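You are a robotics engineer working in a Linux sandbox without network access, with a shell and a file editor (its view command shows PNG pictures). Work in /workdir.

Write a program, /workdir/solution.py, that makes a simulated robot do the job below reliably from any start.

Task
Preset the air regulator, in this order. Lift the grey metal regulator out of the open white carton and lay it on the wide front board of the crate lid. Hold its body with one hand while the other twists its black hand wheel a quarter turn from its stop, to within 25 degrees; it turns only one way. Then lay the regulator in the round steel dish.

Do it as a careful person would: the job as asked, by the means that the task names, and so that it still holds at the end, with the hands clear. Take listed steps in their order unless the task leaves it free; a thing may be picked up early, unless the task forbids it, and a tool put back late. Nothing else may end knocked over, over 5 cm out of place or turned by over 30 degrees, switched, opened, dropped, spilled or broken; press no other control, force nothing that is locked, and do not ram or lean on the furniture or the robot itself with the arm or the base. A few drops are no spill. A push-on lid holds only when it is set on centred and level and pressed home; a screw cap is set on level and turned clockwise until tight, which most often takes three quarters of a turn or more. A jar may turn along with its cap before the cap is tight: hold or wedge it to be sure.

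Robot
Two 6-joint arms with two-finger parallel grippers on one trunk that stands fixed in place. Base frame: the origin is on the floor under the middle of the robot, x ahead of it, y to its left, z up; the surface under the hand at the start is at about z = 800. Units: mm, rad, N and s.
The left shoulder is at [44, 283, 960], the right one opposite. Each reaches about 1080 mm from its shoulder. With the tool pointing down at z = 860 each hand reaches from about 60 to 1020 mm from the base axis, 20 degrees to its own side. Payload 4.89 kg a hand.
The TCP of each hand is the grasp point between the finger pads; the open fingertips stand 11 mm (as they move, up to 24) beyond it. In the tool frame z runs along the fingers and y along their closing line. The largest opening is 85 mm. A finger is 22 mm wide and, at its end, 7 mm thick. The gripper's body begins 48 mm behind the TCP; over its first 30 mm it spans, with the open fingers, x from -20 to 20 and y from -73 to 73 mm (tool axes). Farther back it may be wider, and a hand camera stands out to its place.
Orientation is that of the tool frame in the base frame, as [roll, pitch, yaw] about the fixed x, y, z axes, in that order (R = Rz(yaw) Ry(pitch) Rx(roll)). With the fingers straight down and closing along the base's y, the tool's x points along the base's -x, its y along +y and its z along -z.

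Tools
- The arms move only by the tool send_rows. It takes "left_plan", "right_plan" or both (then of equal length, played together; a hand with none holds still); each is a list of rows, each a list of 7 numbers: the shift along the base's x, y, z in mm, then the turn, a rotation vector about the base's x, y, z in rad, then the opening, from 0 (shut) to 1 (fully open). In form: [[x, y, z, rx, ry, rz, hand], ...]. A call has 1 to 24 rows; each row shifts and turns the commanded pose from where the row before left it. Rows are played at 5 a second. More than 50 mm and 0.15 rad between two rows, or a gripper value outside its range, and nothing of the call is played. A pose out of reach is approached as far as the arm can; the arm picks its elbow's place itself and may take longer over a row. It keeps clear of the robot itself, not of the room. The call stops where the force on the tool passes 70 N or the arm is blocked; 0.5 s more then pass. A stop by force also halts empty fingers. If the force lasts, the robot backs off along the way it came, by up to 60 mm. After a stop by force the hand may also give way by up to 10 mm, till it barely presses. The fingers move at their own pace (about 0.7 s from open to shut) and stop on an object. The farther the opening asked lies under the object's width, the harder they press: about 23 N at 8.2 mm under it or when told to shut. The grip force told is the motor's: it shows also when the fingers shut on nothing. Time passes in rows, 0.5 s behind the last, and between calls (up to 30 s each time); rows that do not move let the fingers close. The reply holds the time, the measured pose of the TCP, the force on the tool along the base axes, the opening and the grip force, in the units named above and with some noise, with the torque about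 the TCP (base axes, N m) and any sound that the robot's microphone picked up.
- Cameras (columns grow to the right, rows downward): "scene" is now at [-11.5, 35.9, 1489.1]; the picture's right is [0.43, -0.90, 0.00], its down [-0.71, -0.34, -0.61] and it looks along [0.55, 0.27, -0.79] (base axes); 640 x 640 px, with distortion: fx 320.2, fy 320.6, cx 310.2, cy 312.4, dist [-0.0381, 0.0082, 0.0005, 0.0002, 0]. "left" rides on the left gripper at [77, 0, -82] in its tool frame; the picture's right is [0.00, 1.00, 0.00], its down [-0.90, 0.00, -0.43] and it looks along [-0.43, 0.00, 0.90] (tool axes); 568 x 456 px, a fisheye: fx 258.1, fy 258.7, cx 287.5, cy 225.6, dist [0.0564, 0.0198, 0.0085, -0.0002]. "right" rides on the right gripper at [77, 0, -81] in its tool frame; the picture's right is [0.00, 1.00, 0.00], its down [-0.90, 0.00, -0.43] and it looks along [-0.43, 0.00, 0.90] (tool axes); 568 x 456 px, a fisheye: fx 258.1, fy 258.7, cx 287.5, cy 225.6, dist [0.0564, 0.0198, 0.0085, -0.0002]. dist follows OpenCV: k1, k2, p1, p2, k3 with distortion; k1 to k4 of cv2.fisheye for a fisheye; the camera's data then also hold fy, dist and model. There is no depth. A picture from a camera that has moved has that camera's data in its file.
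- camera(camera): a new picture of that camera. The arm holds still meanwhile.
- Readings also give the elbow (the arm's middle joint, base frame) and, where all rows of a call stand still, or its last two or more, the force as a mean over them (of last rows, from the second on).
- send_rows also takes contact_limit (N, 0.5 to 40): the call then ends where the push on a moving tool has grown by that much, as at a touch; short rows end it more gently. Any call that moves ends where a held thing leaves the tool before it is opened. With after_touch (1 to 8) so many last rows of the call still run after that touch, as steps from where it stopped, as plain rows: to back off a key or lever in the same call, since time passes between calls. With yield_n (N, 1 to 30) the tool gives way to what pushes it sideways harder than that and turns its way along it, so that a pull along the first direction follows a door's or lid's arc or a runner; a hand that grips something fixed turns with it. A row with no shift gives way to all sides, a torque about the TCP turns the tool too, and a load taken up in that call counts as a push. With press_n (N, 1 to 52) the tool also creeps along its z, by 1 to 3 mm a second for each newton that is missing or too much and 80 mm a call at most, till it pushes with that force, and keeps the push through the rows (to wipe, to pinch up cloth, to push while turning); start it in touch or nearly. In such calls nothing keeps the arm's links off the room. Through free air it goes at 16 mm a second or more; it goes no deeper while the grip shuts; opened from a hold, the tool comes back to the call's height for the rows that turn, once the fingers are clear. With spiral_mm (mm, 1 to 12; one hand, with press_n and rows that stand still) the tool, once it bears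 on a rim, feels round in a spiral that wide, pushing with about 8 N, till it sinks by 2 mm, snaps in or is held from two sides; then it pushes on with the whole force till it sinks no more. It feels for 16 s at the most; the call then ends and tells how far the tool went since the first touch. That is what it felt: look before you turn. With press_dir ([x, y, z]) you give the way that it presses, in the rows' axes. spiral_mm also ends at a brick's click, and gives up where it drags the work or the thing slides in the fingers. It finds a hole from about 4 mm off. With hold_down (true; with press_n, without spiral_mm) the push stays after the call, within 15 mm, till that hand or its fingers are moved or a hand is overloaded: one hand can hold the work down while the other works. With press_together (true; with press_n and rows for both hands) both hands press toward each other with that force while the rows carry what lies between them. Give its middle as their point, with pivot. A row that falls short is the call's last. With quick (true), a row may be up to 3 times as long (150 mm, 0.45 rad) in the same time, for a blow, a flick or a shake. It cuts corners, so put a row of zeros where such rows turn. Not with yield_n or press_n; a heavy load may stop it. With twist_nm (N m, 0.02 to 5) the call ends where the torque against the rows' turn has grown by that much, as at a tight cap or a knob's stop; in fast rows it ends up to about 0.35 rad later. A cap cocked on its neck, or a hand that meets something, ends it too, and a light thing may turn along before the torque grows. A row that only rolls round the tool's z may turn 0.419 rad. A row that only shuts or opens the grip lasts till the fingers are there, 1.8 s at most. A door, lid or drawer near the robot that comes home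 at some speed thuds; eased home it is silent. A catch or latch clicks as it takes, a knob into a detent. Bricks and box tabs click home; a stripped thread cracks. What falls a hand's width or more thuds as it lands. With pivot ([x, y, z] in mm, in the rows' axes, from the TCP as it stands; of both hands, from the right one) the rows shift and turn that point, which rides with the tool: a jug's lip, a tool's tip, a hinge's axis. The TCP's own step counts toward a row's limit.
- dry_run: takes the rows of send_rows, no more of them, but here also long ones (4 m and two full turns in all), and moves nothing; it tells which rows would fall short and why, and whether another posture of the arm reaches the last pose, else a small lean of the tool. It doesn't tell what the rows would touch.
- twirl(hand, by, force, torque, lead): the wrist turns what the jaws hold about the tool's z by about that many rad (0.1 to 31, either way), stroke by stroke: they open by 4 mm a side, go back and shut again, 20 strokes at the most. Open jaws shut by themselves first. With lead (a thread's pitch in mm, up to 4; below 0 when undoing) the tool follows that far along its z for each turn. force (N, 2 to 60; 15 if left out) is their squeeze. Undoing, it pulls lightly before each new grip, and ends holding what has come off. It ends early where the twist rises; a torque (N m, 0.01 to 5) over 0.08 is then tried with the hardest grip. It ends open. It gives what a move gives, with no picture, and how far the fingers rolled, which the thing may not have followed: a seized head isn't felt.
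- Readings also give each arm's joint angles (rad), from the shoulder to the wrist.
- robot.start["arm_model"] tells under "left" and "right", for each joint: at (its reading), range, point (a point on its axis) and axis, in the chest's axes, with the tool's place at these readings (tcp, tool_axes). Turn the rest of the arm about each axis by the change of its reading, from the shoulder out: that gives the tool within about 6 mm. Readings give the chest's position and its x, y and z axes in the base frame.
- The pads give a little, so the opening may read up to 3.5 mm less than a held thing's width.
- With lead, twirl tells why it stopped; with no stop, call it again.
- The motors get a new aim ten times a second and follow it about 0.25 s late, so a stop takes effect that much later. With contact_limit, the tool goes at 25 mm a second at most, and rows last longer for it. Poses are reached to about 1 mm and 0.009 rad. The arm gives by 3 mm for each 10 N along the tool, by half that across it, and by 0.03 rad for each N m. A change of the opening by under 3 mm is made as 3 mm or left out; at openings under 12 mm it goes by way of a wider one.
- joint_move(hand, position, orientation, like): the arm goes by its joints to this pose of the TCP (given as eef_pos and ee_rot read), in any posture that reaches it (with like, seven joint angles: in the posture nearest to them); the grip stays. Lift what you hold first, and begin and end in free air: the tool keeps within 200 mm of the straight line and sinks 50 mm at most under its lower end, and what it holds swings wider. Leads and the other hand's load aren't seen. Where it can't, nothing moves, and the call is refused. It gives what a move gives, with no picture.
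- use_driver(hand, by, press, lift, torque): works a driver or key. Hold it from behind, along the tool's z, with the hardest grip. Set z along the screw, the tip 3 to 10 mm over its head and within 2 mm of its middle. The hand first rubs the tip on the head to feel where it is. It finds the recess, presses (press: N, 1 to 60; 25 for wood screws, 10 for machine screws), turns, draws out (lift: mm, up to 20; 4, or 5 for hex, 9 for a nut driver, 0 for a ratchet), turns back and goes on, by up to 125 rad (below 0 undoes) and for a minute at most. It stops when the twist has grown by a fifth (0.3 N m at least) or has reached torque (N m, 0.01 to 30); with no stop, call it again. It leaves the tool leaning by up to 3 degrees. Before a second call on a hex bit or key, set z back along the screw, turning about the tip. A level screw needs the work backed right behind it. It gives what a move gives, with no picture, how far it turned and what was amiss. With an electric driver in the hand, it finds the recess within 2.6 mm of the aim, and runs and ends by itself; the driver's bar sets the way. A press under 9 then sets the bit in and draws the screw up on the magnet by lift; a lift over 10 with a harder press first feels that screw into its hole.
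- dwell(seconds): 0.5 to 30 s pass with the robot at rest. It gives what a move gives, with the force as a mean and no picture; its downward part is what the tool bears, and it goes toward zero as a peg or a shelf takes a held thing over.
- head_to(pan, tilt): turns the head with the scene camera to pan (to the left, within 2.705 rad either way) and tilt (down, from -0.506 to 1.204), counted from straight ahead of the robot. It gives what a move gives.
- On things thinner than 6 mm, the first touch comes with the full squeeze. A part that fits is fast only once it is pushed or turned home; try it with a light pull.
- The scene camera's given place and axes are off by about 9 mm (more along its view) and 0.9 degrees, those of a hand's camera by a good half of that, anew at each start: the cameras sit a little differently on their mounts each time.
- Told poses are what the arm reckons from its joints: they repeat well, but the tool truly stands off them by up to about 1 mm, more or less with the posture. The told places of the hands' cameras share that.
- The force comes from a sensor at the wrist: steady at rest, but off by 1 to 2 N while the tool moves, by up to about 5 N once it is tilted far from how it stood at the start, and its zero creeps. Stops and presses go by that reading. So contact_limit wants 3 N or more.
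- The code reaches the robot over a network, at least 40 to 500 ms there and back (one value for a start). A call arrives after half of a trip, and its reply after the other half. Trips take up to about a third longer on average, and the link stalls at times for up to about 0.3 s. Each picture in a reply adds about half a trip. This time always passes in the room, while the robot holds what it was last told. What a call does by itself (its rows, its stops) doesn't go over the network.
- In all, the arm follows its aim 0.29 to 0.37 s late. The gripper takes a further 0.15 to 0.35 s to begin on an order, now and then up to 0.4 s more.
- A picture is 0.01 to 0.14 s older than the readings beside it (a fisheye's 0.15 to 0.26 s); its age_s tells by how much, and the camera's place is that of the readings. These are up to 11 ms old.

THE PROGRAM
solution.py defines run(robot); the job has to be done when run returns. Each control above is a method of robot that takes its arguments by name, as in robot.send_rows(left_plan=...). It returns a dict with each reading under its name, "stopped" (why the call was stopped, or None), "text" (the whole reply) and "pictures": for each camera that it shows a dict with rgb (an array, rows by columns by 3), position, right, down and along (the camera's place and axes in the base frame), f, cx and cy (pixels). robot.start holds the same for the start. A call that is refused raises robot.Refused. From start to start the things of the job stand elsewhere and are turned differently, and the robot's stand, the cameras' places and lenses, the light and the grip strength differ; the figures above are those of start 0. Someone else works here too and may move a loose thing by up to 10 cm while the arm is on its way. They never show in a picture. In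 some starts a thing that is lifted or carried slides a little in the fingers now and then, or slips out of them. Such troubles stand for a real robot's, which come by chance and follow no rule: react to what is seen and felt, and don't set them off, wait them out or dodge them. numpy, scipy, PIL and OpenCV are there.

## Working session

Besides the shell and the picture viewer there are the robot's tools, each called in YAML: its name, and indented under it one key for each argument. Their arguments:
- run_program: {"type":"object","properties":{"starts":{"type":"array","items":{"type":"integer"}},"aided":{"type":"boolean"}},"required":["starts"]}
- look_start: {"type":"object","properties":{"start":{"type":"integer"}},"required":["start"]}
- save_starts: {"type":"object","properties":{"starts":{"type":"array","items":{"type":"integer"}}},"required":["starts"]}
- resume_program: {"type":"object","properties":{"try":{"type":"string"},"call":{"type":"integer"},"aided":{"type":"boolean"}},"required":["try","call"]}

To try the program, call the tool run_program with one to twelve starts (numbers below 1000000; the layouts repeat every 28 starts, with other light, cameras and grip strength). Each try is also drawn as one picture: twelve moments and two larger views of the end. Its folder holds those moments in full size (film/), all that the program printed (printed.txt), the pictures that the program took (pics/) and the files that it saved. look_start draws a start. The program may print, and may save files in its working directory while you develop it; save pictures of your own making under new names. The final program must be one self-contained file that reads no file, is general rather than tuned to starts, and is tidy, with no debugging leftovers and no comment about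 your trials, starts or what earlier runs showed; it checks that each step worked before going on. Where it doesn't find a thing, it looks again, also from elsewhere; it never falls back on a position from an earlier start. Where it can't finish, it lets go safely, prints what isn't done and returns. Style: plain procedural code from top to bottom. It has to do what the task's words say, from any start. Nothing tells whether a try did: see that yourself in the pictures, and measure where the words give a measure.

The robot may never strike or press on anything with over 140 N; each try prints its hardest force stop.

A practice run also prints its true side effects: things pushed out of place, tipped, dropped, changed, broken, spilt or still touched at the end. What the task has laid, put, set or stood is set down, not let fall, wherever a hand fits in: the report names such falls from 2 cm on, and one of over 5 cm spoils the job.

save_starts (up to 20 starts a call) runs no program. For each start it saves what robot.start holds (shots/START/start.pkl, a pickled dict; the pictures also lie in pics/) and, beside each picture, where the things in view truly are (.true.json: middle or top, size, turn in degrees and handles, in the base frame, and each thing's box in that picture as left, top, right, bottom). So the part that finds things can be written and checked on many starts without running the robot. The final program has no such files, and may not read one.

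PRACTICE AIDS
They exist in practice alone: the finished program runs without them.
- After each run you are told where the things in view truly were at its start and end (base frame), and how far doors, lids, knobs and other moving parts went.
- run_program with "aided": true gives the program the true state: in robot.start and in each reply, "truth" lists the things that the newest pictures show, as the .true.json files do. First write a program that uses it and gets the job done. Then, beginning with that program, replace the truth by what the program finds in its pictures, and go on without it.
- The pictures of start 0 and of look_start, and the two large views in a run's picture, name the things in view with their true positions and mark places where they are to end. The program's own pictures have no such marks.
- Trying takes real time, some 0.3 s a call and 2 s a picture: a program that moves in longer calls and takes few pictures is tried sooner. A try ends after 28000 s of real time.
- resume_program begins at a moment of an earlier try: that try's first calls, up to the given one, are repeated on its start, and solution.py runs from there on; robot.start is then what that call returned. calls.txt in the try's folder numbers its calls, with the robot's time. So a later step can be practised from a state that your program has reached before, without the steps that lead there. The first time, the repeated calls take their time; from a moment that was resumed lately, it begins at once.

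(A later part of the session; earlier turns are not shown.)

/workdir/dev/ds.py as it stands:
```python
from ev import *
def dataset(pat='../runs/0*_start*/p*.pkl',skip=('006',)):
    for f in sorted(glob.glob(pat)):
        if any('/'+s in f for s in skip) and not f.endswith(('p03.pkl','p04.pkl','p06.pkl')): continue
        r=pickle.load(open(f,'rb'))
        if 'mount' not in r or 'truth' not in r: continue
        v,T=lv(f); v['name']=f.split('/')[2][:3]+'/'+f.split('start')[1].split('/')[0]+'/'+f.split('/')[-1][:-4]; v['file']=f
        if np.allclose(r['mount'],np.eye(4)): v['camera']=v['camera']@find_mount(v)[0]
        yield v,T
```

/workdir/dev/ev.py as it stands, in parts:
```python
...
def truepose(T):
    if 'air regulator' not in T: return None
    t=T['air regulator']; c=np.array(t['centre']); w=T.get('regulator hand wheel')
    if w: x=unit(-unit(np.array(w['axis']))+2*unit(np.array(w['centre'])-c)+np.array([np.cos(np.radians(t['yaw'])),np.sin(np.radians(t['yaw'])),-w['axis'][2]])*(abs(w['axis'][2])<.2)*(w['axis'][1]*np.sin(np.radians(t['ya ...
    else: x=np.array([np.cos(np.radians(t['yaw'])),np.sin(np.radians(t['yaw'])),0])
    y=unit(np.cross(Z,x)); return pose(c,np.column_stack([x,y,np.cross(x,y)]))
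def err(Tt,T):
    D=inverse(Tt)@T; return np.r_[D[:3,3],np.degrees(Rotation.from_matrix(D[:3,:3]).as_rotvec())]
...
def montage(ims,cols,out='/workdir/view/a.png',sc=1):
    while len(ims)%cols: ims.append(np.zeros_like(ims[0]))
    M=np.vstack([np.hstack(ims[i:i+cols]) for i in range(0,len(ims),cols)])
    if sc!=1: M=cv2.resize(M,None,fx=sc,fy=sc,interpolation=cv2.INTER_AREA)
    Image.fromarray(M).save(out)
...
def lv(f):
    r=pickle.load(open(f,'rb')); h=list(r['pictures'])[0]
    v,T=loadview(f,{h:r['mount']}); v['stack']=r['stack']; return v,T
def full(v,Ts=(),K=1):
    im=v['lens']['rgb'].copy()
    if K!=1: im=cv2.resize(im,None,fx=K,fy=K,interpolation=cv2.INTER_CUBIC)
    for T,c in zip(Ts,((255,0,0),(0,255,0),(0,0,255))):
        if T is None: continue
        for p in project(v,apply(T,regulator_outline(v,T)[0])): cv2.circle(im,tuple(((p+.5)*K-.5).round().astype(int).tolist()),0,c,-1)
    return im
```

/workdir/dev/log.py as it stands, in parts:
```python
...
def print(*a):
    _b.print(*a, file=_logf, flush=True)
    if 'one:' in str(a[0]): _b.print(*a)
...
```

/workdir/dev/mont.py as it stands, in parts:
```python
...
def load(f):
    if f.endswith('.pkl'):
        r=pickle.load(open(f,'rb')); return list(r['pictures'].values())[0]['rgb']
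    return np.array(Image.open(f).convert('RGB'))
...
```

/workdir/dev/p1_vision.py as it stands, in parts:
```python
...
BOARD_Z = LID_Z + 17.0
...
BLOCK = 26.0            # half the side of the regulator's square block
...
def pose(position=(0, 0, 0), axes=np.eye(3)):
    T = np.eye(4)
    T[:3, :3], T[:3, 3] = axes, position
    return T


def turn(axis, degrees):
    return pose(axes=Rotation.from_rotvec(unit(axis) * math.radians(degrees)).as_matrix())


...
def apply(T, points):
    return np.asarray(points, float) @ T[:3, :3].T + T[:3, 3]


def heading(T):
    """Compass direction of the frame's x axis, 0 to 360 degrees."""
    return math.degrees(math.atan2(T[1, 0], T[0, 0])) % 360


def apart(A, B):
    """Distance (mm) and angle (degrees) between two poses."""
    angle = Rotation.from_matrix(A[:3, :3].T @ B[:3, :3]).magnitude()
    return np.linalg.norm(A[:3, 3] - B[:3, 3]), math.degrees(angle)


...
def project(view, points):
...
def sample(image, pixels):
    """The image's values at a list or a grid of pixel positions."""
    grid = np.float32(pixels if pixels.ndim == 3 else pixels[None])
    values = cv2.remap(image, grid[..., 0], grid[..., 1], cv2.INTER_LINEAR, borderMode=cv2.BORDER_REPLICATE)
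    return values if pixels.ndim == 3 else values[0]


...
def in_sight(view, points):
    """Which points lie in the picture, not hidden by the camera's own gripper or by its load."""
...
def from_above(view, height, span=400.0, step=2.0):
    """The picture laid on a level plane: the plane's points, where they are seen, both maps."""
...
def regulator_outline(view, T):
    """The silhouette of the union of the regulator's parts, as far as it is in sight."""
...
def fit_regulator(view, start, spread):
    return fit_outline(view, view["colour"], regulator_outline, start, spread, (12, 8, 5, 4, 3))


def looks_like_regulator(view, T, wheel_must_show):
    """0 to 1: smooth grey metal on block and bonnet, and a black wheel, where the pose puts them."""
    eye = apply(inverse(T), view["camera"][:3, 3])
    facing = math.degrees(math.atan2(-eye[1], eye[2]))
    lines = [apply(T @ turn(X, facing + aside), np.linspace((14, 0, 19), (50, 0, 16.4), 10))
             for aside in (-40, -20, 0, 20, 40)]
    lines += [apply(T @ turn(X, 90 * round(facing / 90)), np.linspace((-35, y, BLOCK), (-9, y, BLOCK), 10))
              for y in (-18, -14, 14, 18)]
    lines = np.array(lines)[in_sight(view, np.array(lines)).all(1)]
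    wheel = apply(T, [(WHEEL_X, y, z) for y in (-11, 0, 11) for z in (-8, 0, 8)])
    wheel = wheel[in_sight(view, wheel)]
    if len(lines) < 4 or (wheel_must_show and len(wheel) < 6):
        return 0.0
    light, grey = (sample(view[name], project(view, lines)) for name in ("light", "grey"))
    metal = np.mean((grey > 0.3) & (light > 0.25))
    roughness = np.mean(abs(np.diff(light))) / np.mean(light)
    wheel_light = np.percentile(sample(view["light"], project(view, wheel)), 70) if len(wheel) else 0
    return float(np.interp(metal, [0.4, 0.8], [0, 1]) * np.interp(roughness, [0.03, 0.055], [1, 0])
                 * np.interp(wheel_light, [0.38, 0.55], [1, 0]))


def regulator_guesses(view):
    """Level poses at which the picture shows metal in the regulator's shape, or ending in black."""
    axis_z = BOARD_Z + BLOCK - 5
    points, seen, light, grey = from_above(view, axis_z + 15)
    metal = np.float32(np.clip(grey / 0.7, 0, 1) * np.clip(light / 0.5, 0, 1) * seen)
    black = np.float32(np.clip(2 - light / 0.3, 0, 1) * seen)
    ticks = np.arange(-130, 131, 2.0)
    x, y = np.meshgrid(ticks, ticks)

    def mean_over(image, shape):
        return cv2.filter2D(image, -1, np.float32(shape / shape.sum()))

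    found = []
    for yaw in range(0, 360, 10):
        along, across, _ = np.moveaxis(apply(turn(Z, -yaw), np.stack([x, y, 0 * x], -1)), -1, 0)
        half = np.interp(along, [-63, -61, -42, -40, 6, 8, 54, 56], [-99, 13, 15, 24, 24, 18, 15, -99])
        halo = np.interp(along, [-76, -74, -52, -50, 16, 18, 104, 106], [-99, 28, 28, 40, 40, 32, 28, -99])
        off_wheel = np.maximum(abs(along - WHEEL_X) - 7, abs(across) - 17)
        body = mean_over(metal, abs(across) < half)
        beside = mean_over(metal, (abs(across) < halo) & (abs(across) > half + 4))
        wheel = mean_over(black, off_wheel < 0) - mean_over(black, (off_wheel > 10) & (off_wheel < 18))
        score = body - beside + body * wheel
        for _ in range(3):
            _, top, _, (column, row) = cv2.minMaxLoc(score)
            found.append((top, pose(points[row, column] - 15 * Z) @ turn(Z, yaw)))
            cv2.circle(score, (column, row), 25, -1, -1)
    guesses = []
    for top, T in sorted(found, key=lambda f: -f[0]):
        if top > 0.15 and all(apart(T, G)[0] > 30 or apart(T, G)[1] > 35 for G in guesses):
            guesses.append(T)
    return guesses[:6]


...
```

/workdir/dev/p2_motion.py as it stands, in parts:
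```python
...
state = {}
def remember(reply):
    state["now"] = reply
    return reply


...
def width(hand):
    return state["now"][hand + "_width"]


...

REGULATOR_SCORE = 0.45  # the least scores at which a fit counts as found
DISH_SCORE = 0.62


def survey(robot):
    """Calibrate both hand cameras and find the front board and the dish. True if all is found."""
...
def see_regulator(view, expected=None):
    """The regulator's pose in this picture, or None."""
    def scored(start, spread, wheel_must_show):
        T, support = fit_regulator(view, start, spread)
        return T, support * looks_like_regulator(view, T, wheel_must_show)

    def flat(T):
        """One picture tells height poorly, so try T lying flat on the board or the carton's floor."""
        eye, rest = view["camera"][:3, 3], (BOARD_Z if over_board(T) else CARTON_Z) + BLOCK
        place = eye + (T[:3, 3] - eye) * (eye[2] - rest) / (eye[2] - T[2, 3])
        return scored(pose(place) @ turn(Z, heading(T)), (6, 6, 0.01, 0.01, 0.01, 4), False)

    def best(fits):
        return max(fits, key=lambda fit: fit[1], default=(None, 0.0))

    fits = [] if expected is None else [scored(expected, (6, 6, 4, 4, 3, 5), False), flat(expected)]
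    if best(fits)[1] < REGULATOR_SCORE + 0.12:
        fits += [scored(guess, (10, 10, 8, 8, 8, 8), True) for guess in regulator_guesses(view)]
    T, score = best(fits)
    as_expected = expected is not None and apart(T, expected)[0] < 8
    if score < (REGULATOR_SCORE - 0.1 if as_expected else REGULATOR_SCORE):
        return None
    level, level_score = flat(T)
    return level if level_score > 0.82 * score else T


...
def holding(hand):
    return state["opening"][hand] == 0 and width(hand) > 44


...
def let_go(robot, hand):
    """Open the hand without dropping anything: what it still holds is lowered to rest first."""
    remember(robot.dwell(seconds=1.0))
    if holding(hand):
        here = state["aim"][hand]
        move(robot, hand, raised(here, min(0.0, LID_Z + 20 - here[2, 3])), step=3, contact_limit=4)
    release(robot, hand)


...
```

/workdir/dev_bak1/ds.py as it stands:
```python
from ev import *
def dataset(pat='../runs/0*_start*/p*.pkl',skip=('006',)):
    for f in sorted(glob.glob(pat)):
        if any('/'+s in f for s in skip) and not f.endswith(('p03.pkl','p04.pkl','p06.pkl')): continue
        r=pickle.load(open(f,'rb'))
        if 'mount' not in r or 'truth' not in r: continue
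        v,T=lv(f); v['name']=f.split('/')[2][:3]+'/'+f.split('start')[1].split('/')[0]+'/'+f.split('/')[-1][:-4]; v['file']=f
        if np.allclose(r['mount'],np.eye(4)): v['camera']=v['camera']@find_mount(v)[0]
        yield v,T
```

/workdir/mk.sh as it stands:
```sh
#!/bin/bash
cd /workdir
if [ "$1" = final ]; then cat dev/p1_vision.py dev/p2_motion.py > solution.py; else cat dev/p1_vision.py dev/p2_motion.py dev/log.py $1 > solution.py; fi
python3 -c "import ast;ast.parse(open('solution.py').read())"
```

View /workdir/view/a.png

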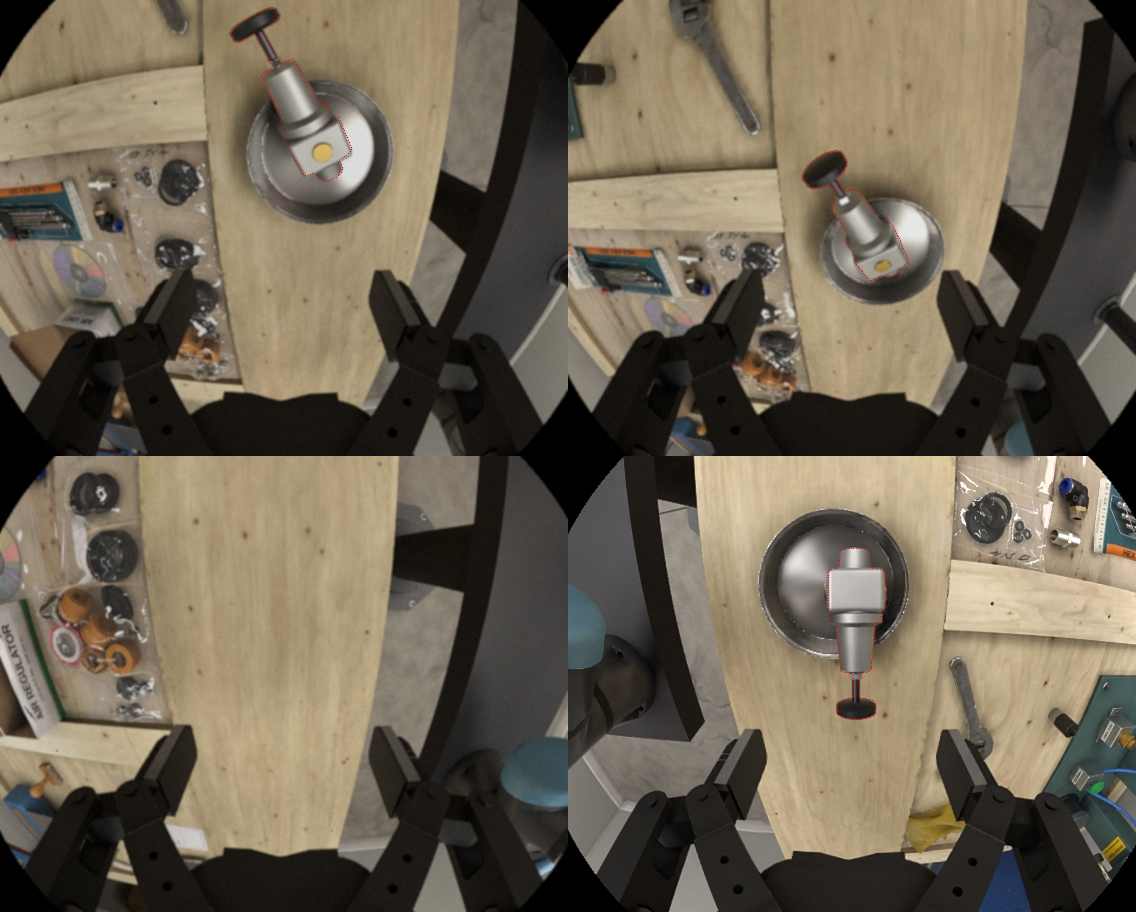

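```bash
cd /workdir; python3 - <<'E'
p='dev/p1_vision.py'; s=open(p).read()
s=s.replace('''def regulator_guesses(view):
    """Level poses at which the picture shows metal in the regulator's shape, or ending in black."""
    axis_z = BOARD_Z + BLOCK - 5
    points, seen, light, grey = from_above(view, axis_z + 15)''','''def regulator_guesses(view, axis_z, slope):
    """Poses of that height and slope at which the picture shows the regulator's metal shape and wheel."""
    points, seen, light, grey = from_above(view, axis_z + 15)''')
s=s.replace("pose(points[row, column] - 15 * Z) @ turn(Z, yaw)))","pose(points[row, column] - 15 * Z) @ turn(Z, yaw) @ turn(Y, -slope)))")
open(p,'w').write(s)
p='dev/p2_motion.py'; s=open(p).read()
s=s.replace('''    if best(fits)[1] < REGULATOR_SCORE + 0.12:
        fits += [scored(guess, (10, 10, 8, 8, 8, 8), True) for guess in regulator_guesses(view)]
''','''    for height, slope in LIES:
        if best(fits)[1] < REGULATOR_SCORE + 0.12:
            fits += [scored(guess, (10, 10, 8, 8, 8, 8), True) for guess in regulator_guesses(view, height, slope)]
''')
s=s.replace('''DISH_SCORE = 0.62
''','''DISH_SCORE = 0.62
# Heights and slopes at which to look for the regulator's axis: lying flat, or propped on something.
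LIES = (BOARD_Z + 21, 0), (BOARD_Z + 52, 14), (BOARD_Z + 38, 7)
''')
open(p,'w').write(s)
E
cd dev; cat > /tmp/det.py <<'E'
import sys; sys.path.insert(0,'/workdir/dev')
from ds import *
exec(open('/workdir/dev/p2_motion.py').read())
from multiprocessing import Pool
def job(f):
    v,T=lv(f); Tt=truepose(T)
    if v['opening']<80 or np.allclose(pickle.load(open(f,'rb'))['mount'],np.eye(4)) or 'survey' in v['stack']: return None
    L=open(os.path.dirname(f)+'/log.txt').read(); state['board']=float(L.split('find_board: ')[1].split()[0])
    vis=Tt is not None and in_sight(v,apply(Tt,[(-20,0,26),(30,0,18),(95,0,0)])).all()
    t=time.time(); G=see_regulator(v); t=time.time()-t
    return f[8:-4],vis,None if Tt is None else (Tt[:3,3].round(),round(math.degrees(math.asin(Tt[2,0])))),None if G is None else (err(Tt,G) if Tt is not None else G[:3,3]),t
fs=sorted(glob.glob(sys.argv[1]))
R=[r for r in Pool(os.cpu_count()).map(job,fs,1) if r]
ok=0
for n,vis,tt,e,t in R:
    good=e is not None and len(e)==6 and np.linalg.norm(e[:3])<12 and np.linalg.norm(e[4:])<8
    ok+=good
    if (vis and not good) or (e is not None and not good): print(n,vis,tt,e,'%.0fs'%t)
print(ok,len(R),'mean t',np.mean([r[4] for r in R]))
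E
nproc; OMP_NUM_THREADS=1 timeout 560 python3 /tmp/det.py '../runs/01[34]_start*/p*.pkl'
```

```text
2
013_start11/p05 True (array([784., 149., 839.]), 18) None 5s
013_start11/p08 True (array([784., 149., 839.]), 18) [-8.   0.4 -8.9  0.4 18.5  2.4] 6s
014_start29/p19 True (array([ 510., -241.,  868.]), 16) None 5s
104 114 mean t 2.1255965002796104
```

```bash
cd /workdir/dev; cat > /tmp/g.py <<'E'
import sys; sys.path.insert(0,'/workdir/dev')
from ds import *
exec(open('/workdir/dev/p2_motion.py').read())
for f in sys.argv[1:]:
    v,T=lv('../runs/%s.pkl'%f); Tt=truepose(T); print(f)
    for h,sl in LIES:
        for i,g in enumerate(regulator_guesses(v,h,sl)):
            if math.dist(g[:2,3],Tt[:2,3])<70:
                G,s=fit_regulator(v,g,(10,10,8,8,8,8)); print('  ',h,sl,i,err(Tt,g),'->',err(Tt,G),'%.2f %.2f'%(s,looks_like_regulator(v,G,True)))
E
python3 /tmp/g.py 014_start29/p19 014_start29/p18 014_start29/p20 013_start11/p05 013_start11/p08; sed -n '/INJECT/,/check_hold/p' ../runs/013_start11/log.txt | cut -c1-170
```

```text
014_start29/p19
   838.0 0 0 [-15.6  22.3 -26.7  -1.3  16.1  -8.9] -> [ -6.8  21.8 -15.    1.6   7.5 -11.8] 0.51 0.00
   838.0 0 1 [-11.2 -19.1 -28.    3.   15.9  20.9] -> [  1.1 -22.4 -10.   -4.3   2.2  17.7] 0.48 0.00
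   869.0 14 0 [  1.3 -28.2   0.7   5.5   2.1  20.3] -> [  4.5 -31.2   3.9   6.4   1.1  18.3] 0.45 0.00
   869.0 14 1 [  1.1  29.1   0.7  -4.9   2.1 -18.3] -> [  3.8  24.9  -2.8 -16.2   0.2 -15.5] 0.47 0.35
   869.0 14 4 [  -5.6  -49.4    2.6  -30.9    1.3 -114.9] -> [  -5.2  -40.6    3.7  -61.6   16.9 -109.1] 0.38 0.00
   855.0 7 0 [ -5.3  32.8 -12.   -3.8   9.  -18.6] -> [ -3.8  27.7 -14.1 -20.9   9.2 -14.4] 0.43 0.00
   855.0 7 1 [ -5.  -24.5 -12.1   4.2   9.   20.6] -> [  2.2 -22.6  -7.9  -5.8   1.6  17.2] 0.48 0.00
   855.0 7 5 [ -32.8  -51.9   -4.1  -21.9    6.2 -106.8] -> [ -22.   -55.2    7.5  -10.2  -10.4 -106.3] 0.32 0.00
014_start29/p18
   838.0 0 0 [  3.1 -13.7 -32.1   1.6  16.1  10.9] -> [  2.5  -9.8 -25.3   6.2  11.3   6.9] 0.41 0.00
   838.0 0 4 [-12.5   6.7 -27.6  24.    1.9 169.4] -> [-16.8   6.3 -20.9  26.9  12.1 175.5] 0.55 0.00
   838.0 0 5 [-34.1 -38.  -21.4  19.8   7.  139.9] -> [-31.8 -38.  -12.5  17.8 -14.2 139.1] 0.30 0.00
   869.0 14 0 [ 0.1 -2.4  1.   0.3  2.1  1. ] -> [ 0.3  0.9 -3.2  5.6  3.7 -0.5] 0.70 1.00
   869.0 14 1 [  3.   27.9   0.2  -4.9   2.1 -18.3] -> [  3.7  29.3   0.4 -21.5  12.4 -16.7] 0.38 0.00
   855.0 7 0 [  0.5  -2.6 -13.7   0.2   9.1   1. ] -> [ 0.3  0.9 -3.1  5.4  3.6 -0.5] 0.72 1.00
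014_start29/p20
013_start11/p05
   838.0 0 0 [-3.2  1.9  0.  -0.2 18.5 -1.2] -> [-5.8  5.6  8.9 17.9 20.9 -2.7] 0.48 0.62
   838.0 0 2 [-21.1  -7.1   6.  -13.1  15.3 -80.5] -> [-14.9  -3.5  15.6 -27.6   5.9 -78.2] 0.53 0.00
   869.0 14 0 [-0.6 -1.3 31.8  2.5  4.5  8.4] -> [-2.5  1.8 17.8 10.6  2.8  6.6] 0.49 0.00
   855.0 7 0 [ 0.6 -0.4 16.7  1.9 11.5  8.6] -> [-2.3  2.  17.9 12.1  4.5  6.5] 0.47 0.06
   855.0 7 5 [-25.3  -6.7  25.3 -20.1   8.9 -89.1] -> [-29.3  -7.   16.  -27.9   8.2 -87.6] 0.38 0.00
013_start11/p08
   838.0 0 0 [-2.4  2.2 -0.3 -0.2 18.5 -1.2] -> [-3.4  5.8 21.2 13.8 25.  -5.5] 0.47 1.00
   838.0 0 1 [-22.4  -5.1   6.4 -13.1  15.3 -80.5] -> [-16.7   0.8  13.3 -27.9   0.9 -80.8] 0.52 0.00
   869.0 14 0 [-3.8  0.4 32.9  2.5  4.5  8.4] -> [-4.2  4.  20.3  6.7  2.1  6. ] 0.45 0.00
   855.0 7 0 [-0.7  1.6 17.1  1.9 11.5  8.6] -> [-4.   1.9 20.4  7.6  2.7  7.2] 0.48 0.00
   855.0 7 3 [-28.8  -3.   26.5 -20.1   8.9 -89.1] -> [-29.6  -2.4  14.  -22.2   0.2 -89.1] 0.43 0.00
   855.0 7 5 [-19.6 -13.6  23.4 -11.3  10.7 -50. ] -> [-24.2 -16.7  20.9 -25.8  17.5 -45.4] 0.36 0.00
INJECT path (260,)
#22 p04 let_go: done
#25 p05 see_regulator: 0.30/0.00 n6 None
#28 p06 see_regulator: 0.00/0.00 n6 None
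#31 p07 see_regulator: 0.66/0.08 n7 [789. 146. 830.] h261 p13 r13 err [-0.1  5.2 -9.  13.8  5.5 -0.8] wheel 0
#34 p08 see_regulator: 0.63/0.22 n2 [785. 148. 837.] h260 p21 r7 err [ 0.3  1.  -2.4  7.1 -2.5 -1.4] wheel 0
#37 p09 see_regulator: 0.76/0.00 n2 [783. 149. 838.] h261 p19 r-3 err [ 0.3 -1.  -0.8 -2.7 -0.4 -0.1] wheel 0
#40 p10 see_regulator: 0.73/0.00 n2 [783. 149. 839.] h261 p19 r-3 err [-0.2 -1.1 -0.2 -2.9 -0.5 -0.1] wheel 0
#43 p10 set_fingers: left w 52.4 F [-0.5, -0.9, 0.1]
#43 p10 grip: SHALLOW
#47 p11 check_hold: 0.81 [505.  89. 921.] h271 p-1 r1 err [-0.3 -0.7  0.9  0.8  0.1  0.1] wheel 0 slid [-0.1 -0.6  0.9  0.9  0.7  0.7]
```

```bash
cd /workdir/dev; cp p1_vision.py /tmp/p1_keep.py; for w in 0.6 0.3; do sed "s/score = body - beside + body \* wheel/score = body - $w * beside + body * wheel/" /tmp/p1_keep.py > p1_vision.py; echo == $w; python3 /tmp/g.py 014_start29/p19 014_start29/p18 014_start41/p11 | grep -E 'start|[5-9][0-9] (1.00|0.[89].)$'; OMP_NUM_THREADS=1 timeout 280 python3 /tmp/det.py '../runs/01[34]_start*/p*.pkl'; done; cp /tmp/p1_keep.py p1_vision.py
```

```text
== 0.6
014_start29/p19
014_start29/p18
   869.0 14 0 [ 0.1 -2.4  1.   0.3  2.1  1. ] -> [ 0.3  0.9 -3.2  5.6  3.7 -0.5] 0.70 1.00
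   855.0 7 0 [  0.5  -2.6 -13.7   0.2   9.1   1. ] -> [ 0.3  0.9 -3.1  5.4  3.6 -0.5] 0.72 1.00
014_start41/p11
   869.0 14 0 [-1.1 -1.6  3.4 -0.  -0.7 -0. ] -> [-0.2 -0.6 -1.1 -3.3 -1.3  0.5] 0.85 1.00
   855.0 7 0 [  3.4  -1.6 -12.1  -0.    6.3  -0. ] -> [-0.2 -0.6 -1.2 -3.3 -1.4  0.5] 0.85 1.00
013_start10/p03 True (array([851., 241., 828.]), 0) None 5s
013_start10/p09 True (array([850., 240., 828.]), 0) [250.4   3.    6.8   4.8  -4.3  89.9] 2s
013_start11/p03 True (array([951., 141., 828.]), 0) None 5s
013_start11/p05 True (array([784., 149., 839.]), 18) None 4s
013_start11/p08 True (array([784., 149., 839.]), 18) [-8.   0.4 -8.9  0.4 18.5  2.4] 5s
013_start15/p03 True (array([851., 191., 828.]), 0) None 5s
013_start3/p05 True (array([967., 196., 828.]), 0) None 5s
014_start29/p19 True (array([ 510., -241.,  868.]), 16) None 5s
014_start31/p03 True (array([951., 191., 828.]), 0) None 5s
014_start36/p03 True (array([901., 141., 828.]), 0) None 5s
014_start41/p03 True (array([851., 142., 828.]), 0) None 5s
014_start42/p03 True (array([901., 241., 828.]), 0) None 5s
95 114 mean t 2.2635945332677743
== 0.3
014_start29/p19
   838.0 0 0 [-15.9  -7.2 -26.6   1.6  16.1  10.9] -> [-1.8  0.7 -2.8  2.1  1.3  0.1] 0.82 1.00
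014_start29/p18
   869.0 14 0 [ 0.1 -2.4  1.   0.3  2.1  1. ] -> [ 0.3  0.9 -3.2  5.6  3.7 -0.5] 0.70 1.00
   855.0 7 1 [  0.5  -2.6 -13.7   0.2   9.1   1. ] -> [ 0.3  0.9 -3.1  5.4  3.6 -0.5] 0.72 1.00
014_start41/p11
   869.0 14 0 [-1.1 -1.6  3.4 -0.  -0.7 -0. ] -> [-0.2 -0.6 -1.1 -3.3 -1.3  0.5] 0.85 1.00
   855.0 7 0 [  3.4  -1.6 -12.1  -0.    6.3  -0. ] -> [-0.2 -0.6 -1.2 -3.3 -1.4  0.5] 0.85 1.00
013_start10/p03 True (array([851., 241., 828.]), 0) None 5s
013_start10/p05 True (array([834., 232., 828.]), 0) None 5s
013_start10/p07 True (array([834., 232., 828.]), 0) None 5s
013_start10/p09 True (array([850., 240., 828.]), 0) [250.4   3.    6.8   4.8  -4.3  89.9] 2s
013_start11/p03 True (array([951., 141., 828.]), 0) None 5s
013_start11/p05 True (array([784., 149., 839.]), 18) None 5s
013_start11/p08 True (array([784., 149., 839.]), 18) [-8.   0.4 -8.9  0.4 18.5  2.4] 5s
013_start14/p03 True (array([901., 241., 828.]), 0) None 5s
013_start14/p05 True (array([909., 253., 828.]), 0) None 5s
013_start14/p07 True (array([911., 253., 828.]), 0) None 6s
013_start14/p09 True (array([903., 242., 828.]), 0) None 5s
013_start15/p03 True (array([851., 191., 828.]), 0) None 5s
013_start18/p03 True (array([901., 191., 828.]), 0) None 5s
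013_start19/p03 True (array([901., 242., 828.]), 0) None 5s
013_start3/p03 True (array([951., 191., 828.]), 0) None 5s
013_start3/p05 True (array([967., 196., 828.]), 0) None 5s
013_start3/p07 True (array([967., 196., 828.]), 0) None 5s
013_start3/p09 True (array([950., 192., 828.]), 0) None 5s
013_start9/p03 True (array([901., 191., 828.]), 0) None 5s
013_start9/p05 True (array([889., 192., 828.]), 0) None 5s
013_start9/p07 True (array([888., 192., 828.]), 0) None 5s
013_start9/p09 True (array([901., 191., 828.]), 0) None 5s
014_start29/p03 True (array([901., 191., 828.]), 0) None 5s
014_start31/p03 True (array([951., 191., 828.]), 0) None 5s
014_start36/p03 True (array([901., 141., 828.]), 0) None 5s
014_start41/p03 True (array([851., 142., 828.]), 0) None 5s
014_start42/p03 True (array([901., 241., 828.]), 0) None 5s
014_start44/p03 True (array([901., 191., 828.]), 0) None 5s
79 114 mean t 2.8717185698057475
```

```bash
cd /workdir/dev; cat > /tmp/rank.py <<'E'
import sys; sys.path.insert(0,'/workdir/dev')
from ds import *
exec(open('/workdir/dev/p2_motion.py').read())
from multiprocessing import Pool
def job(f):
    v,T=lv(f); Tt=truepose(T)
    if Tt is None or v['opening']<80 or 'survey' in v['stack'] or Tt[2,3]>830: return None
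    out=[]; fp=(0,None)
    for h,sl in LIES:
        r='-'
        for i,g in enumerate(regulator_guesses(v,h,sl)):
            G,s=fit_regulator(v,g,(10,10,8,8,8,8)); s*=looks_like_regulator(v,G,True)
            if apart(G,Tt)[0]<10 and s>.5 and r=='-': r=str(i)
            if apart(G,Tt)[0]>60 and s>fp[0]: fp=(round(s,2),G[:3,3].round())
        out.append(r)
    return f[8:-4],''.join(out),fp
fs=sorted(glob.glob('../runs/01[1-4]_start*/p0[3579].pkl'))
for r in Pool(2).map(job,fs,1):
    if r: print(*r)
E
OMP_NUM_THREADS=1 timeout 570 python3 /tmp/rank.py
```

```text
011_start1/p03 3-- (0.31, array([910., -58., 834.]))
011_start12/p03 2-- (0.0, array([839., -30., 885.]))
011_start16/p03 3-- (0.33, array([987., 305., 858.]))
011_start17/p03 3-3 (0.04, array([972.,  34., 873.]))
011_start2/p03 2-- (0.23, array([908., -67., 828.]))
011_start5/p03 2-- (0.16, array([453., -58., 873.]))
011_start6/p03 2-- (0, None)
011_start8/p03 3-- (0.26, array([930., -34., 854.]))
013_start10/p03 3-- (0.37, array([860., -14., 852.]))
013_start10/p05 2-- (0.11, array([880.,  77., 867.]))
013_start10/p07 2-- (0.02, array([839.,  59., 849.]))
013_start10/p09 2-- (0.57, array([860., -10., 835.]))
013_start11/p03 --- (0, None)
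013_start14/p03 2-- (0, None)
013_start14/p05 2-- (0.15, array([935.,  83., 872.]))
013_start14/p07 2-- (0, None)
013_start14/p09 2-- (0.07, array([931.,  92., 882.]))
013_start15/p03 4-- (0.05, array([878.,  38., 879.]))
013_start18/p03 2-- (0.31, array([994., 309., 844.]))
013_start19/p03 2-- (0, None)
013_start3/p03 2-2 (0.1, array([968.,  30., 871.]))
013_start3/p05 2-2 (0.21, array([974.,  31., 869.]))
013_start3/p07 1-2 (0.2, array([976.,  33., 874.]))
013_start3/p09 1-1 (0.08, array([971.,  28., 867.]))
013_start9/p03 2-- (0, None)
013_start9/p05 2-- (0.28, array([919.,  12., 861.]))
013_start9/p07 2-- (0, None)
013_start9/p09 2-- (0.02, array([929.,  40., 887.]))
014_start29/p03 2-- (0.24, array([925.,  38., 883.]))
014_start31/p03 2-- (0, None)
014_start36/p03 3-- (0.14, array([932., -40., 854.]))
014_start41/p03 3-- (0, None)
014_start42/p03 3-- (0.04, array([909., -13., 840.]))
014_start44/p03 2-- (0.24, array([925.,  34., 889.]))
```

```bash
cd /workdir/dev; cat > /tmp/fpv.py <<'E'
import sys; sys.path.insert(0,'/workdir/dev')
from ds import *
exec(open('/workdir/dev/p2_motion.py').read())
ims=[]
for f in sys.argv[1:]:
    v,T=lv('../runs/%s.pkl'%f); Tt=truepose(T); best=(0,None); print(f)
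    for h,sl in LIES:
        for i,g in enumerate(regulator_guesses(v,h,sl)):
            G,s=fit_regulator(v,g,(10,10,8,8,8,8)); l=looks_like_regulator(v,G,True)
            if s*l>.15 or apart(g,Tt)[0]<25: print('  ',h,i,G[:3,3].round(),'%.2f %.2f n%d'%(s,l,len(regulator_outline(v,G)[0])),err(Tt,G))
            if apart(G,Tt)[0]>60 and s*l>best[0]: best=(s*l,G)
    ims.append(full(v,(best[1],Tt)))
montage(ims,2)
E
python3 /tmp/fpv.py 013_start10/p09 013_start11/p03 011_start16/p03 011_start1/p03; head -5 ../runs/013_start11/log.txt
```

```text
013_start10/p09
   838.0 2 [849. 241. 825.] 0.81 1.00 n178 [-1.3 -1.3 -2.7  0.8 -0.9 -0.3]
   838.0 5 [860. -10. 835.] 0.60 0.95 n177 [250.4   3.    6.8   4.8  -4.3  89.9]
   869.0 4 [874.  87. 881.] 0.44 0.48 n139 [ 153.1   20.3   53.4  -30.7   -5.2 -145.6]
   855.0 4 [860.   1. 846.] 0.59 0.79 n167 [239.6   3.9  17.5   8.7   1.7  89.6]
013_start11/p03
   838.0 3 [954. 136. 815.] 0.70 1.00 n161 [  5.2   2.9 -12.7   3.8  -3.8  -2.5]
011_start16/p03
   838.0 2 [985. 308. 848.] 0.28 1.00 n154 [-114.2   88.1   20.4   -6.7  -13.6  -56.6]
   838.0 3 [901. 192. 823.] 0.79 1.00 n175 [-0.8 -0.4 -5.1  0.5 -2.9 -0.6]
   869.0 2 [987. 305. 858.] 0.33 0.97 n157 [-110.8   89.3   30.2  -41.2   -2.2  -60. ]
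   869.0 5 [942. 300. 873.] 0.29 1.00 n172 [-107.7   44.1   44.6  -40.3   -1.9  -62.4]
   855.0 2 [992. 307. 851.] 0.31 1.00 n161 [-112.9   94.4   22.8  -38.8    0.1  -60. ]
   855.0 4 [940. 301. 870.] 0.23 1.00 n161 [-108.5   42.9   41.9  -19.8  -13.8  -58.8]
011_start1/p03
   838.0 2 [910. -58. 834.] 0.58 0.55 n185 [249.7   0.7   5.8  11.6   2.3  91.4]
   838.0 3 [901. 192. 826.] 0.77 1.00 n173 [-1.2  0.  -2.2  0.8 -0.2 -0.2]
#3 p01 find_board: 506 true [515.0, -30.0, 817.0]
#3 p01 fit_dish: 0.16 [660. 480. 859.] err [171.5 876.   -0. ]
#6 p02 fit_dish: 0.90 [ 489. -397.  859.] err [ 0.7 -1.3 -0. ]
#10 p03 see_regulator: 0.83/0.83 n7 [950. 142. 828.] h272 p-0 r-0 err [-1.1 -1.   0.  -0.   0.  -0.1] wheel -0
#13 p04 see_regulator: 0.81/0.76 n2 [950. 142. 828.] h271 p0 r-0 err [-0.9 -0.5  0.  -0.  -0.  -0.4] wheel -0
```

View /workdir/view/a.png

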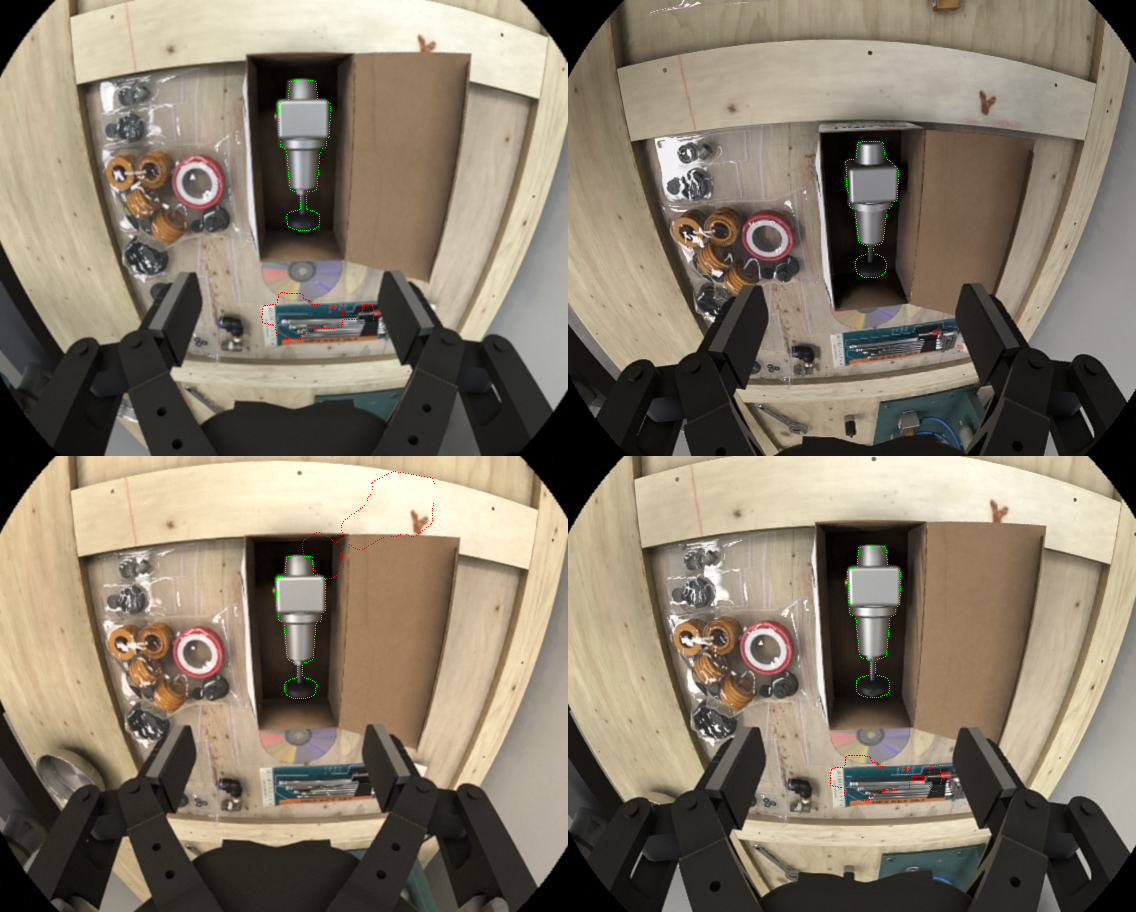

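```bash
cd /workdir/dev; cat > /tmp/gr.py <<'E'
import sys; sys.path.insert(0,'/workdir/dev')
from ds import *
R={}
for f in sorted(glob.glob('../runs/01[0-4]_start*/p*.pkl')):
    v,T=lv(f); Tt=truepose(T)
    if Tt is None or 'survey' in v['stack'] or v['opening']<55: continue
    P=apply(Tt,[(x,y,17) for x in range(14,50,4) for y in(-5,0,5)]+[(x,y,26) for x in range(-35,-8,4) for y in(-17,17)])
    P=P[in_sight(v,P)]
    if len(P)<20: continue
    g=sample(v['grey'],project(v,P)); R.setdefault(f[8:-8],[]).append(np.percentile(g,90))
print({k[4:]:round(float(max(x)),2) for k,x in R.items()})
v,T=lv('../runs/013_start10/p09.pkl'); np.set_printoptions(precision=1); print(v['grey'][305:340:3,280:380:8])
E
python3 /tmp/gr.py
```

```text
{'start13': 0.93, 'start4': 0.91, 'start7': 0.89, 'start8': 1.02, 'start1': 0.88, 'start12': 0.91, 'start16': 0.83, 'start17': 0.91, 'start2': 0.92, 'start5': 0.92, 'start6': 0.97, 'start10': 0.99, 'start11': 0.94, 'start14': 0.89, 'start15': 0.91, 'start18': 0.88, 'start19': 0.92, 'start3': 0.88, 'start9': 0.95, 'start29': 0.95, 'start31': 0.88, 'start36': 0.96, 'start41': 0.97, 'start42': 0.9, 'start44': 0.9}
[[ 1.2  1.5  1.6  1.9  2.1  2.5  2.4  2.4  2.6  2.8  1.4  1.2  0.7]
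 [ 4.   4.3  4.5  4.4  4.6  4.7  3.8  3.7  3.5  3.  -0.2 -0.2 -1.1]
 [ 4.6  4.3  4.3  4.3  4.7  4.8  3.3  4.1  3.2  1.7  0.1  0.3 -1.2]
 [ 2.4  2.   1.9  2.   2.7  3.   2.6  2.4  2.3  1.7  0.8  0.8 -1. ]
 [ 2.7  2.   1.8  1.8  1.9  2.   1.8  1.6  1.5  1.   0.8  0.6 -0.5]
 [ 1.8  0.8  0.6  0.6  0.6  0.7  0.7  0.7  0.8  0.9  0.8  0.4  0.5]
 [ 1.6  0.8  0.5  0.5  0.6  0.6  0.6  0.6  0.6  0.8  0.8  0.6  0.5]
 [ 3.2  1.3  0.7  0.6  0.5  0.5  0.6  0.5  0.6  0.7  0.8  0.5  0.6]
 [ 4.1  2.5  1.5  0.6  0.4  0.6  0.6  0.6  0.7  0.7  0.8  0.5  0.7]
 [ 2.8  4.7  1.9  0.9  0.4  0.5  0.5  0.5  0.6  0.7  0.7  0.5  0.6]
 [ 4.4  3.9  3.8  0.8  0.5  0.5  0.5  0.5  0.4  0.1 -0.6 -1.1 -1. ]
 [ 4.4  0.5 -0.2 -0.5 -0.4 -0.8 -0.9 -1.  -1.  -1.2 -1.3 -1.1 -0.7]]
```

```bash
cd /workdir/dev; python3 - <<'E'
p='p1_vision.py'; s=open(p).read()
s=s.replace("metal = np.mean((grey > 0.3) & (light > 0.25))","metal = np.mean((grey > 0.3) & (grey < 1.5) & (light > 0.25))")
s=s.replace("metal = np.float32(np.clip(grey / 0.7, 0, 1) * np.clip(light / 0.5, 0, 1) * seen)","metal = np.float32(np.interp(grey, [0, 0.7, 1.4, 1.9], [0, 1, 1, 0]) * np.clip(light / 0.5, 0, 1) * seen)")
s=s.replace("return guesses[:6]","return guesses[:8]")
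open(p,'w').write(s)
E
OMP_NUM_THREADS=1 timeout 570 python3 /tmp/rank.py | awk '{printf "%s %s %s | ", $1,$2,$3} END {print ""}'; cat > /tmp/gs.py <<'E'
import sys; sys.path.insert(0,'/workdir/dev')
from ds import *
for f in sys.argv[1:]:
    v,T=lv('../runs/%s.pkl'%f); Tt=truepose(T); print(f)
    for g in regulator_guesses(v,838,0): print('   ',g[:3,3].round(),round(heading(g)))
E
python3 /tmp/gs.py 013_start15/p03 011_start1/p03
```

```text
011_start1/p03 1-- (0.3, | 011_start12/p03 1-- (0.4, | 011_start16/p03 2-- (0.33, | 011_start17/p03 1-2 (0.35, | 011_start2/p03 1-- (0.38, | 011_start5/p03 1-- (0.16, | 011_start6/p03 1-- (0.01, | 011_start8/p03 1-- (0.32, | 013_start10/p03 1-- (0.2, | 013_start10/p05 1-- (0.27, | 013_start10/p07 1-- (0.02, | 013_start10/p09 1-- (0.25, | 013_start11/p03 --- (0, | 013_start14/p03 1-- (0.0, | 013_start14/p05 1-- (0.34, | 013_start14/p07 1-- (0.31, | 013_start14/p09 1-- (0.36, | 013_start15/p03 1-- (0.29, | 013_start18/p03 1-- (0.31, | 013_start19/p03 1-- (0.17, | 013_start3/p03 1-1 (0.29, | 013_start3/p05 1-1 (0.34, | 013_start3/p07 0-0 (0.31, | 013_start3/p09 0-0 (0.27, | 013_start9/p03 1-- (0.32, | 013_start9/p05 1-- (0.28, | 013_start9/p07 1-- (0.26, | 013_start9/p09 1-- (0.28, | 014_start29/p03 1-- (0.33, | 014_start31/p03 1-- (0.3, | 014_start36/p03 1-- (0.31, | 014_start41/p03 2-- (0.37, | 014_start42/p03 2-- (0.05, | 014_start44/p03 1-- (0.32, | 
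013_start15/p03
    [857. -59. 838.] 180
    [853. 191. 838.] 280
    [869. -63. 838.] 0
    [843.  -3. 838.] 210
    [845. 177. 838.] 70
    [877.  39. 838.] 90
    [669. 225. 838.] 230
    [705. 247. 838.] 180
011_start1/p03
    [903. -60. 838.] 180
    [903. 194. 838.] 280
    [1279.  -10.  838.] 270
    [895. 178. 838.] 70
    [891.  -4. 838.] 210
    [717. 228. 838.] 230
    [909. -64. 838.] 0
    [723. 236. 838.] 280
```

```bash
cd /workdir; python3 - <<'E'
p='dev/p2_motion.py'; s=open(p).read()
s=s.replace('''REGULATOR_SCORE = 0.45  # the least scores at which a fit counts as found
DISH_SCORE = 0.62
''','''REGULATOR_SCORE = 0.5   # the least scores at which a fit counts as found
DISH_SCORE = 0.62
''')
s=s.replace("if best(fits)[1] < REGULATOR_SCORE + 0.12:","if best(fits)[1] < REGULATOR_SCORE + 0.1:")
s=s.replace("(REGULATOR_SCORE - 0.1 if as_expected","(REGULATOR_SCORE - 0.12 if as_expected")
s=s.replace('''    remember(robot.dwell(seconds=1.0))
    if holding(hand):
''','''    remember(robot.dwell(seconds=1.0))
    if state["opening"][hand] == 0 and width(hand) > 4:
''')
open(p,'w').write(s)
E
./mk.sh
```

```text
(no output)
```

resume_program:
  try: "014_start29"
  call: 107
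  aided: true

```text
start 29: the program ran to its end; ended at 272 s after 34 calls; force stops 0; side effects: air regulator was let fall 5 cm into its place; picture: runs/015_start29/film.png
truly, at the start (base frame, mm): air regulator middle [901.0, 191.0, 828.0], turned -88.0 degrees; front lid board top [465.0, 20.0, 817.0], turned -90.0 degrees; regulator hand wheel middle [904.0, 96.0, 828.0], turned to -0.0 degrees (shut 0.0, open 2160.0); parts dish top [486.0, -214.0, 831.0], turned 58.0 degrees; 14 mm O-ring middle [714.0, -180.0, 802.0], turned -90.0 degrees; o-ring bag middle [695.0, -165.0, 804.0]; 53 mm O-ring middle [666.0, -167.0, 804.0], turned -90.0 degrees; 14 mm O-ring middle [727.0, -173.0, 803.0], turned -90.0 degrees; 45 mm O-ring middle [674.0, -154.0, 808.0], turned -90.0 degrees; 14 mm O-ring middle [714.0, -165.0, 802.0], turned -90.0 degrees; flat flange gasket middle [666.0, -165.0, 801.0], turned -90.0 degrees; adjustable spanner middle [690.0, -440.0, 808.0], turned -65.0 degrees; 9 x 16 x 3.5 mm stem seal middle [672.0, -159.0, 803.0], turned -90.0 degrees; small o-ring bag middle [720.0, -165.0, 802.0]; steel hex nipple middle [782.0, -169.0, 810.0], turned 88.0 degrees; steel parts dish middle [486.0, -214.0, 838.0], turned 58.0 degrees
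truly, at the end (base frame, mm): air regulator middle [510.0, -241.0, 868.0], turned -61.0 degrees; front lid board top [465.0, 20.0, 817.0], turned -90.0 degrees; regulator hand wheel middle [554.0, -320.0, 894.0], turned to 88.6 degrees (shut 0.0, open 2160.0); parts dish top [492.0, -206.0, 831.0], turned 44.0 degrees; regulator adjusting screw middle [545.0, -304.0, 889.0], slid to 0.3 (shut 0.0, open 8.0); steel parts dish middle [492.0, -206.0, 838.0], turned 44.0 degrees; 53 mm O-ring middle [666.0, -167.0, 804.0], turned -90.0 degrees; adjustable spanner middle [690.0, -440.0, 808.0], turned -65.0 degrees; 8 x 20 x 6 mm valve seat middle [655.0, 212.0, 804.0], turned -90.0 degrees; grey wiper ring middle [685.0, 252.0, 805.0], turned -90.0 degrees; flat flange gasket middle [666.0, -165.0, 801.0], turned -90.0 degrees; 32 mm O-ring middle [690.0, 470.0, 802.0], turned -90.0 degrees; 45 mm O-ring middle [674.0, -154.0, 808.0], turned -90.0 degrees; rubber valve cup middle [685.0, 212.0, 806.0], turned -90.0 degrees; grey guide bush middle [710.0, 252.0, 808.0], turned -55.0 degrees; o-ring bag middle [695.0, -165.0, 804.0]
truly, parts that move: regulator hand wheel turns from 0 (shut) to 2160 (open) degrees: -0 at the start, -0 to 88.6 on the way, 88.6 at the end; carton lid turns from 0 (shut) to 150 (open) degrees: 150 at the start, 150 to 150 on the way, 150 at the end; regulator adjusting screw slides from 0 (shut) to 8 (open) mm: -0 at the start, -0 to 0.3 on the way, 0.3 at the end
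Not done: the regulator is not on the board, its wheel is not turned and it is not in the dish
```

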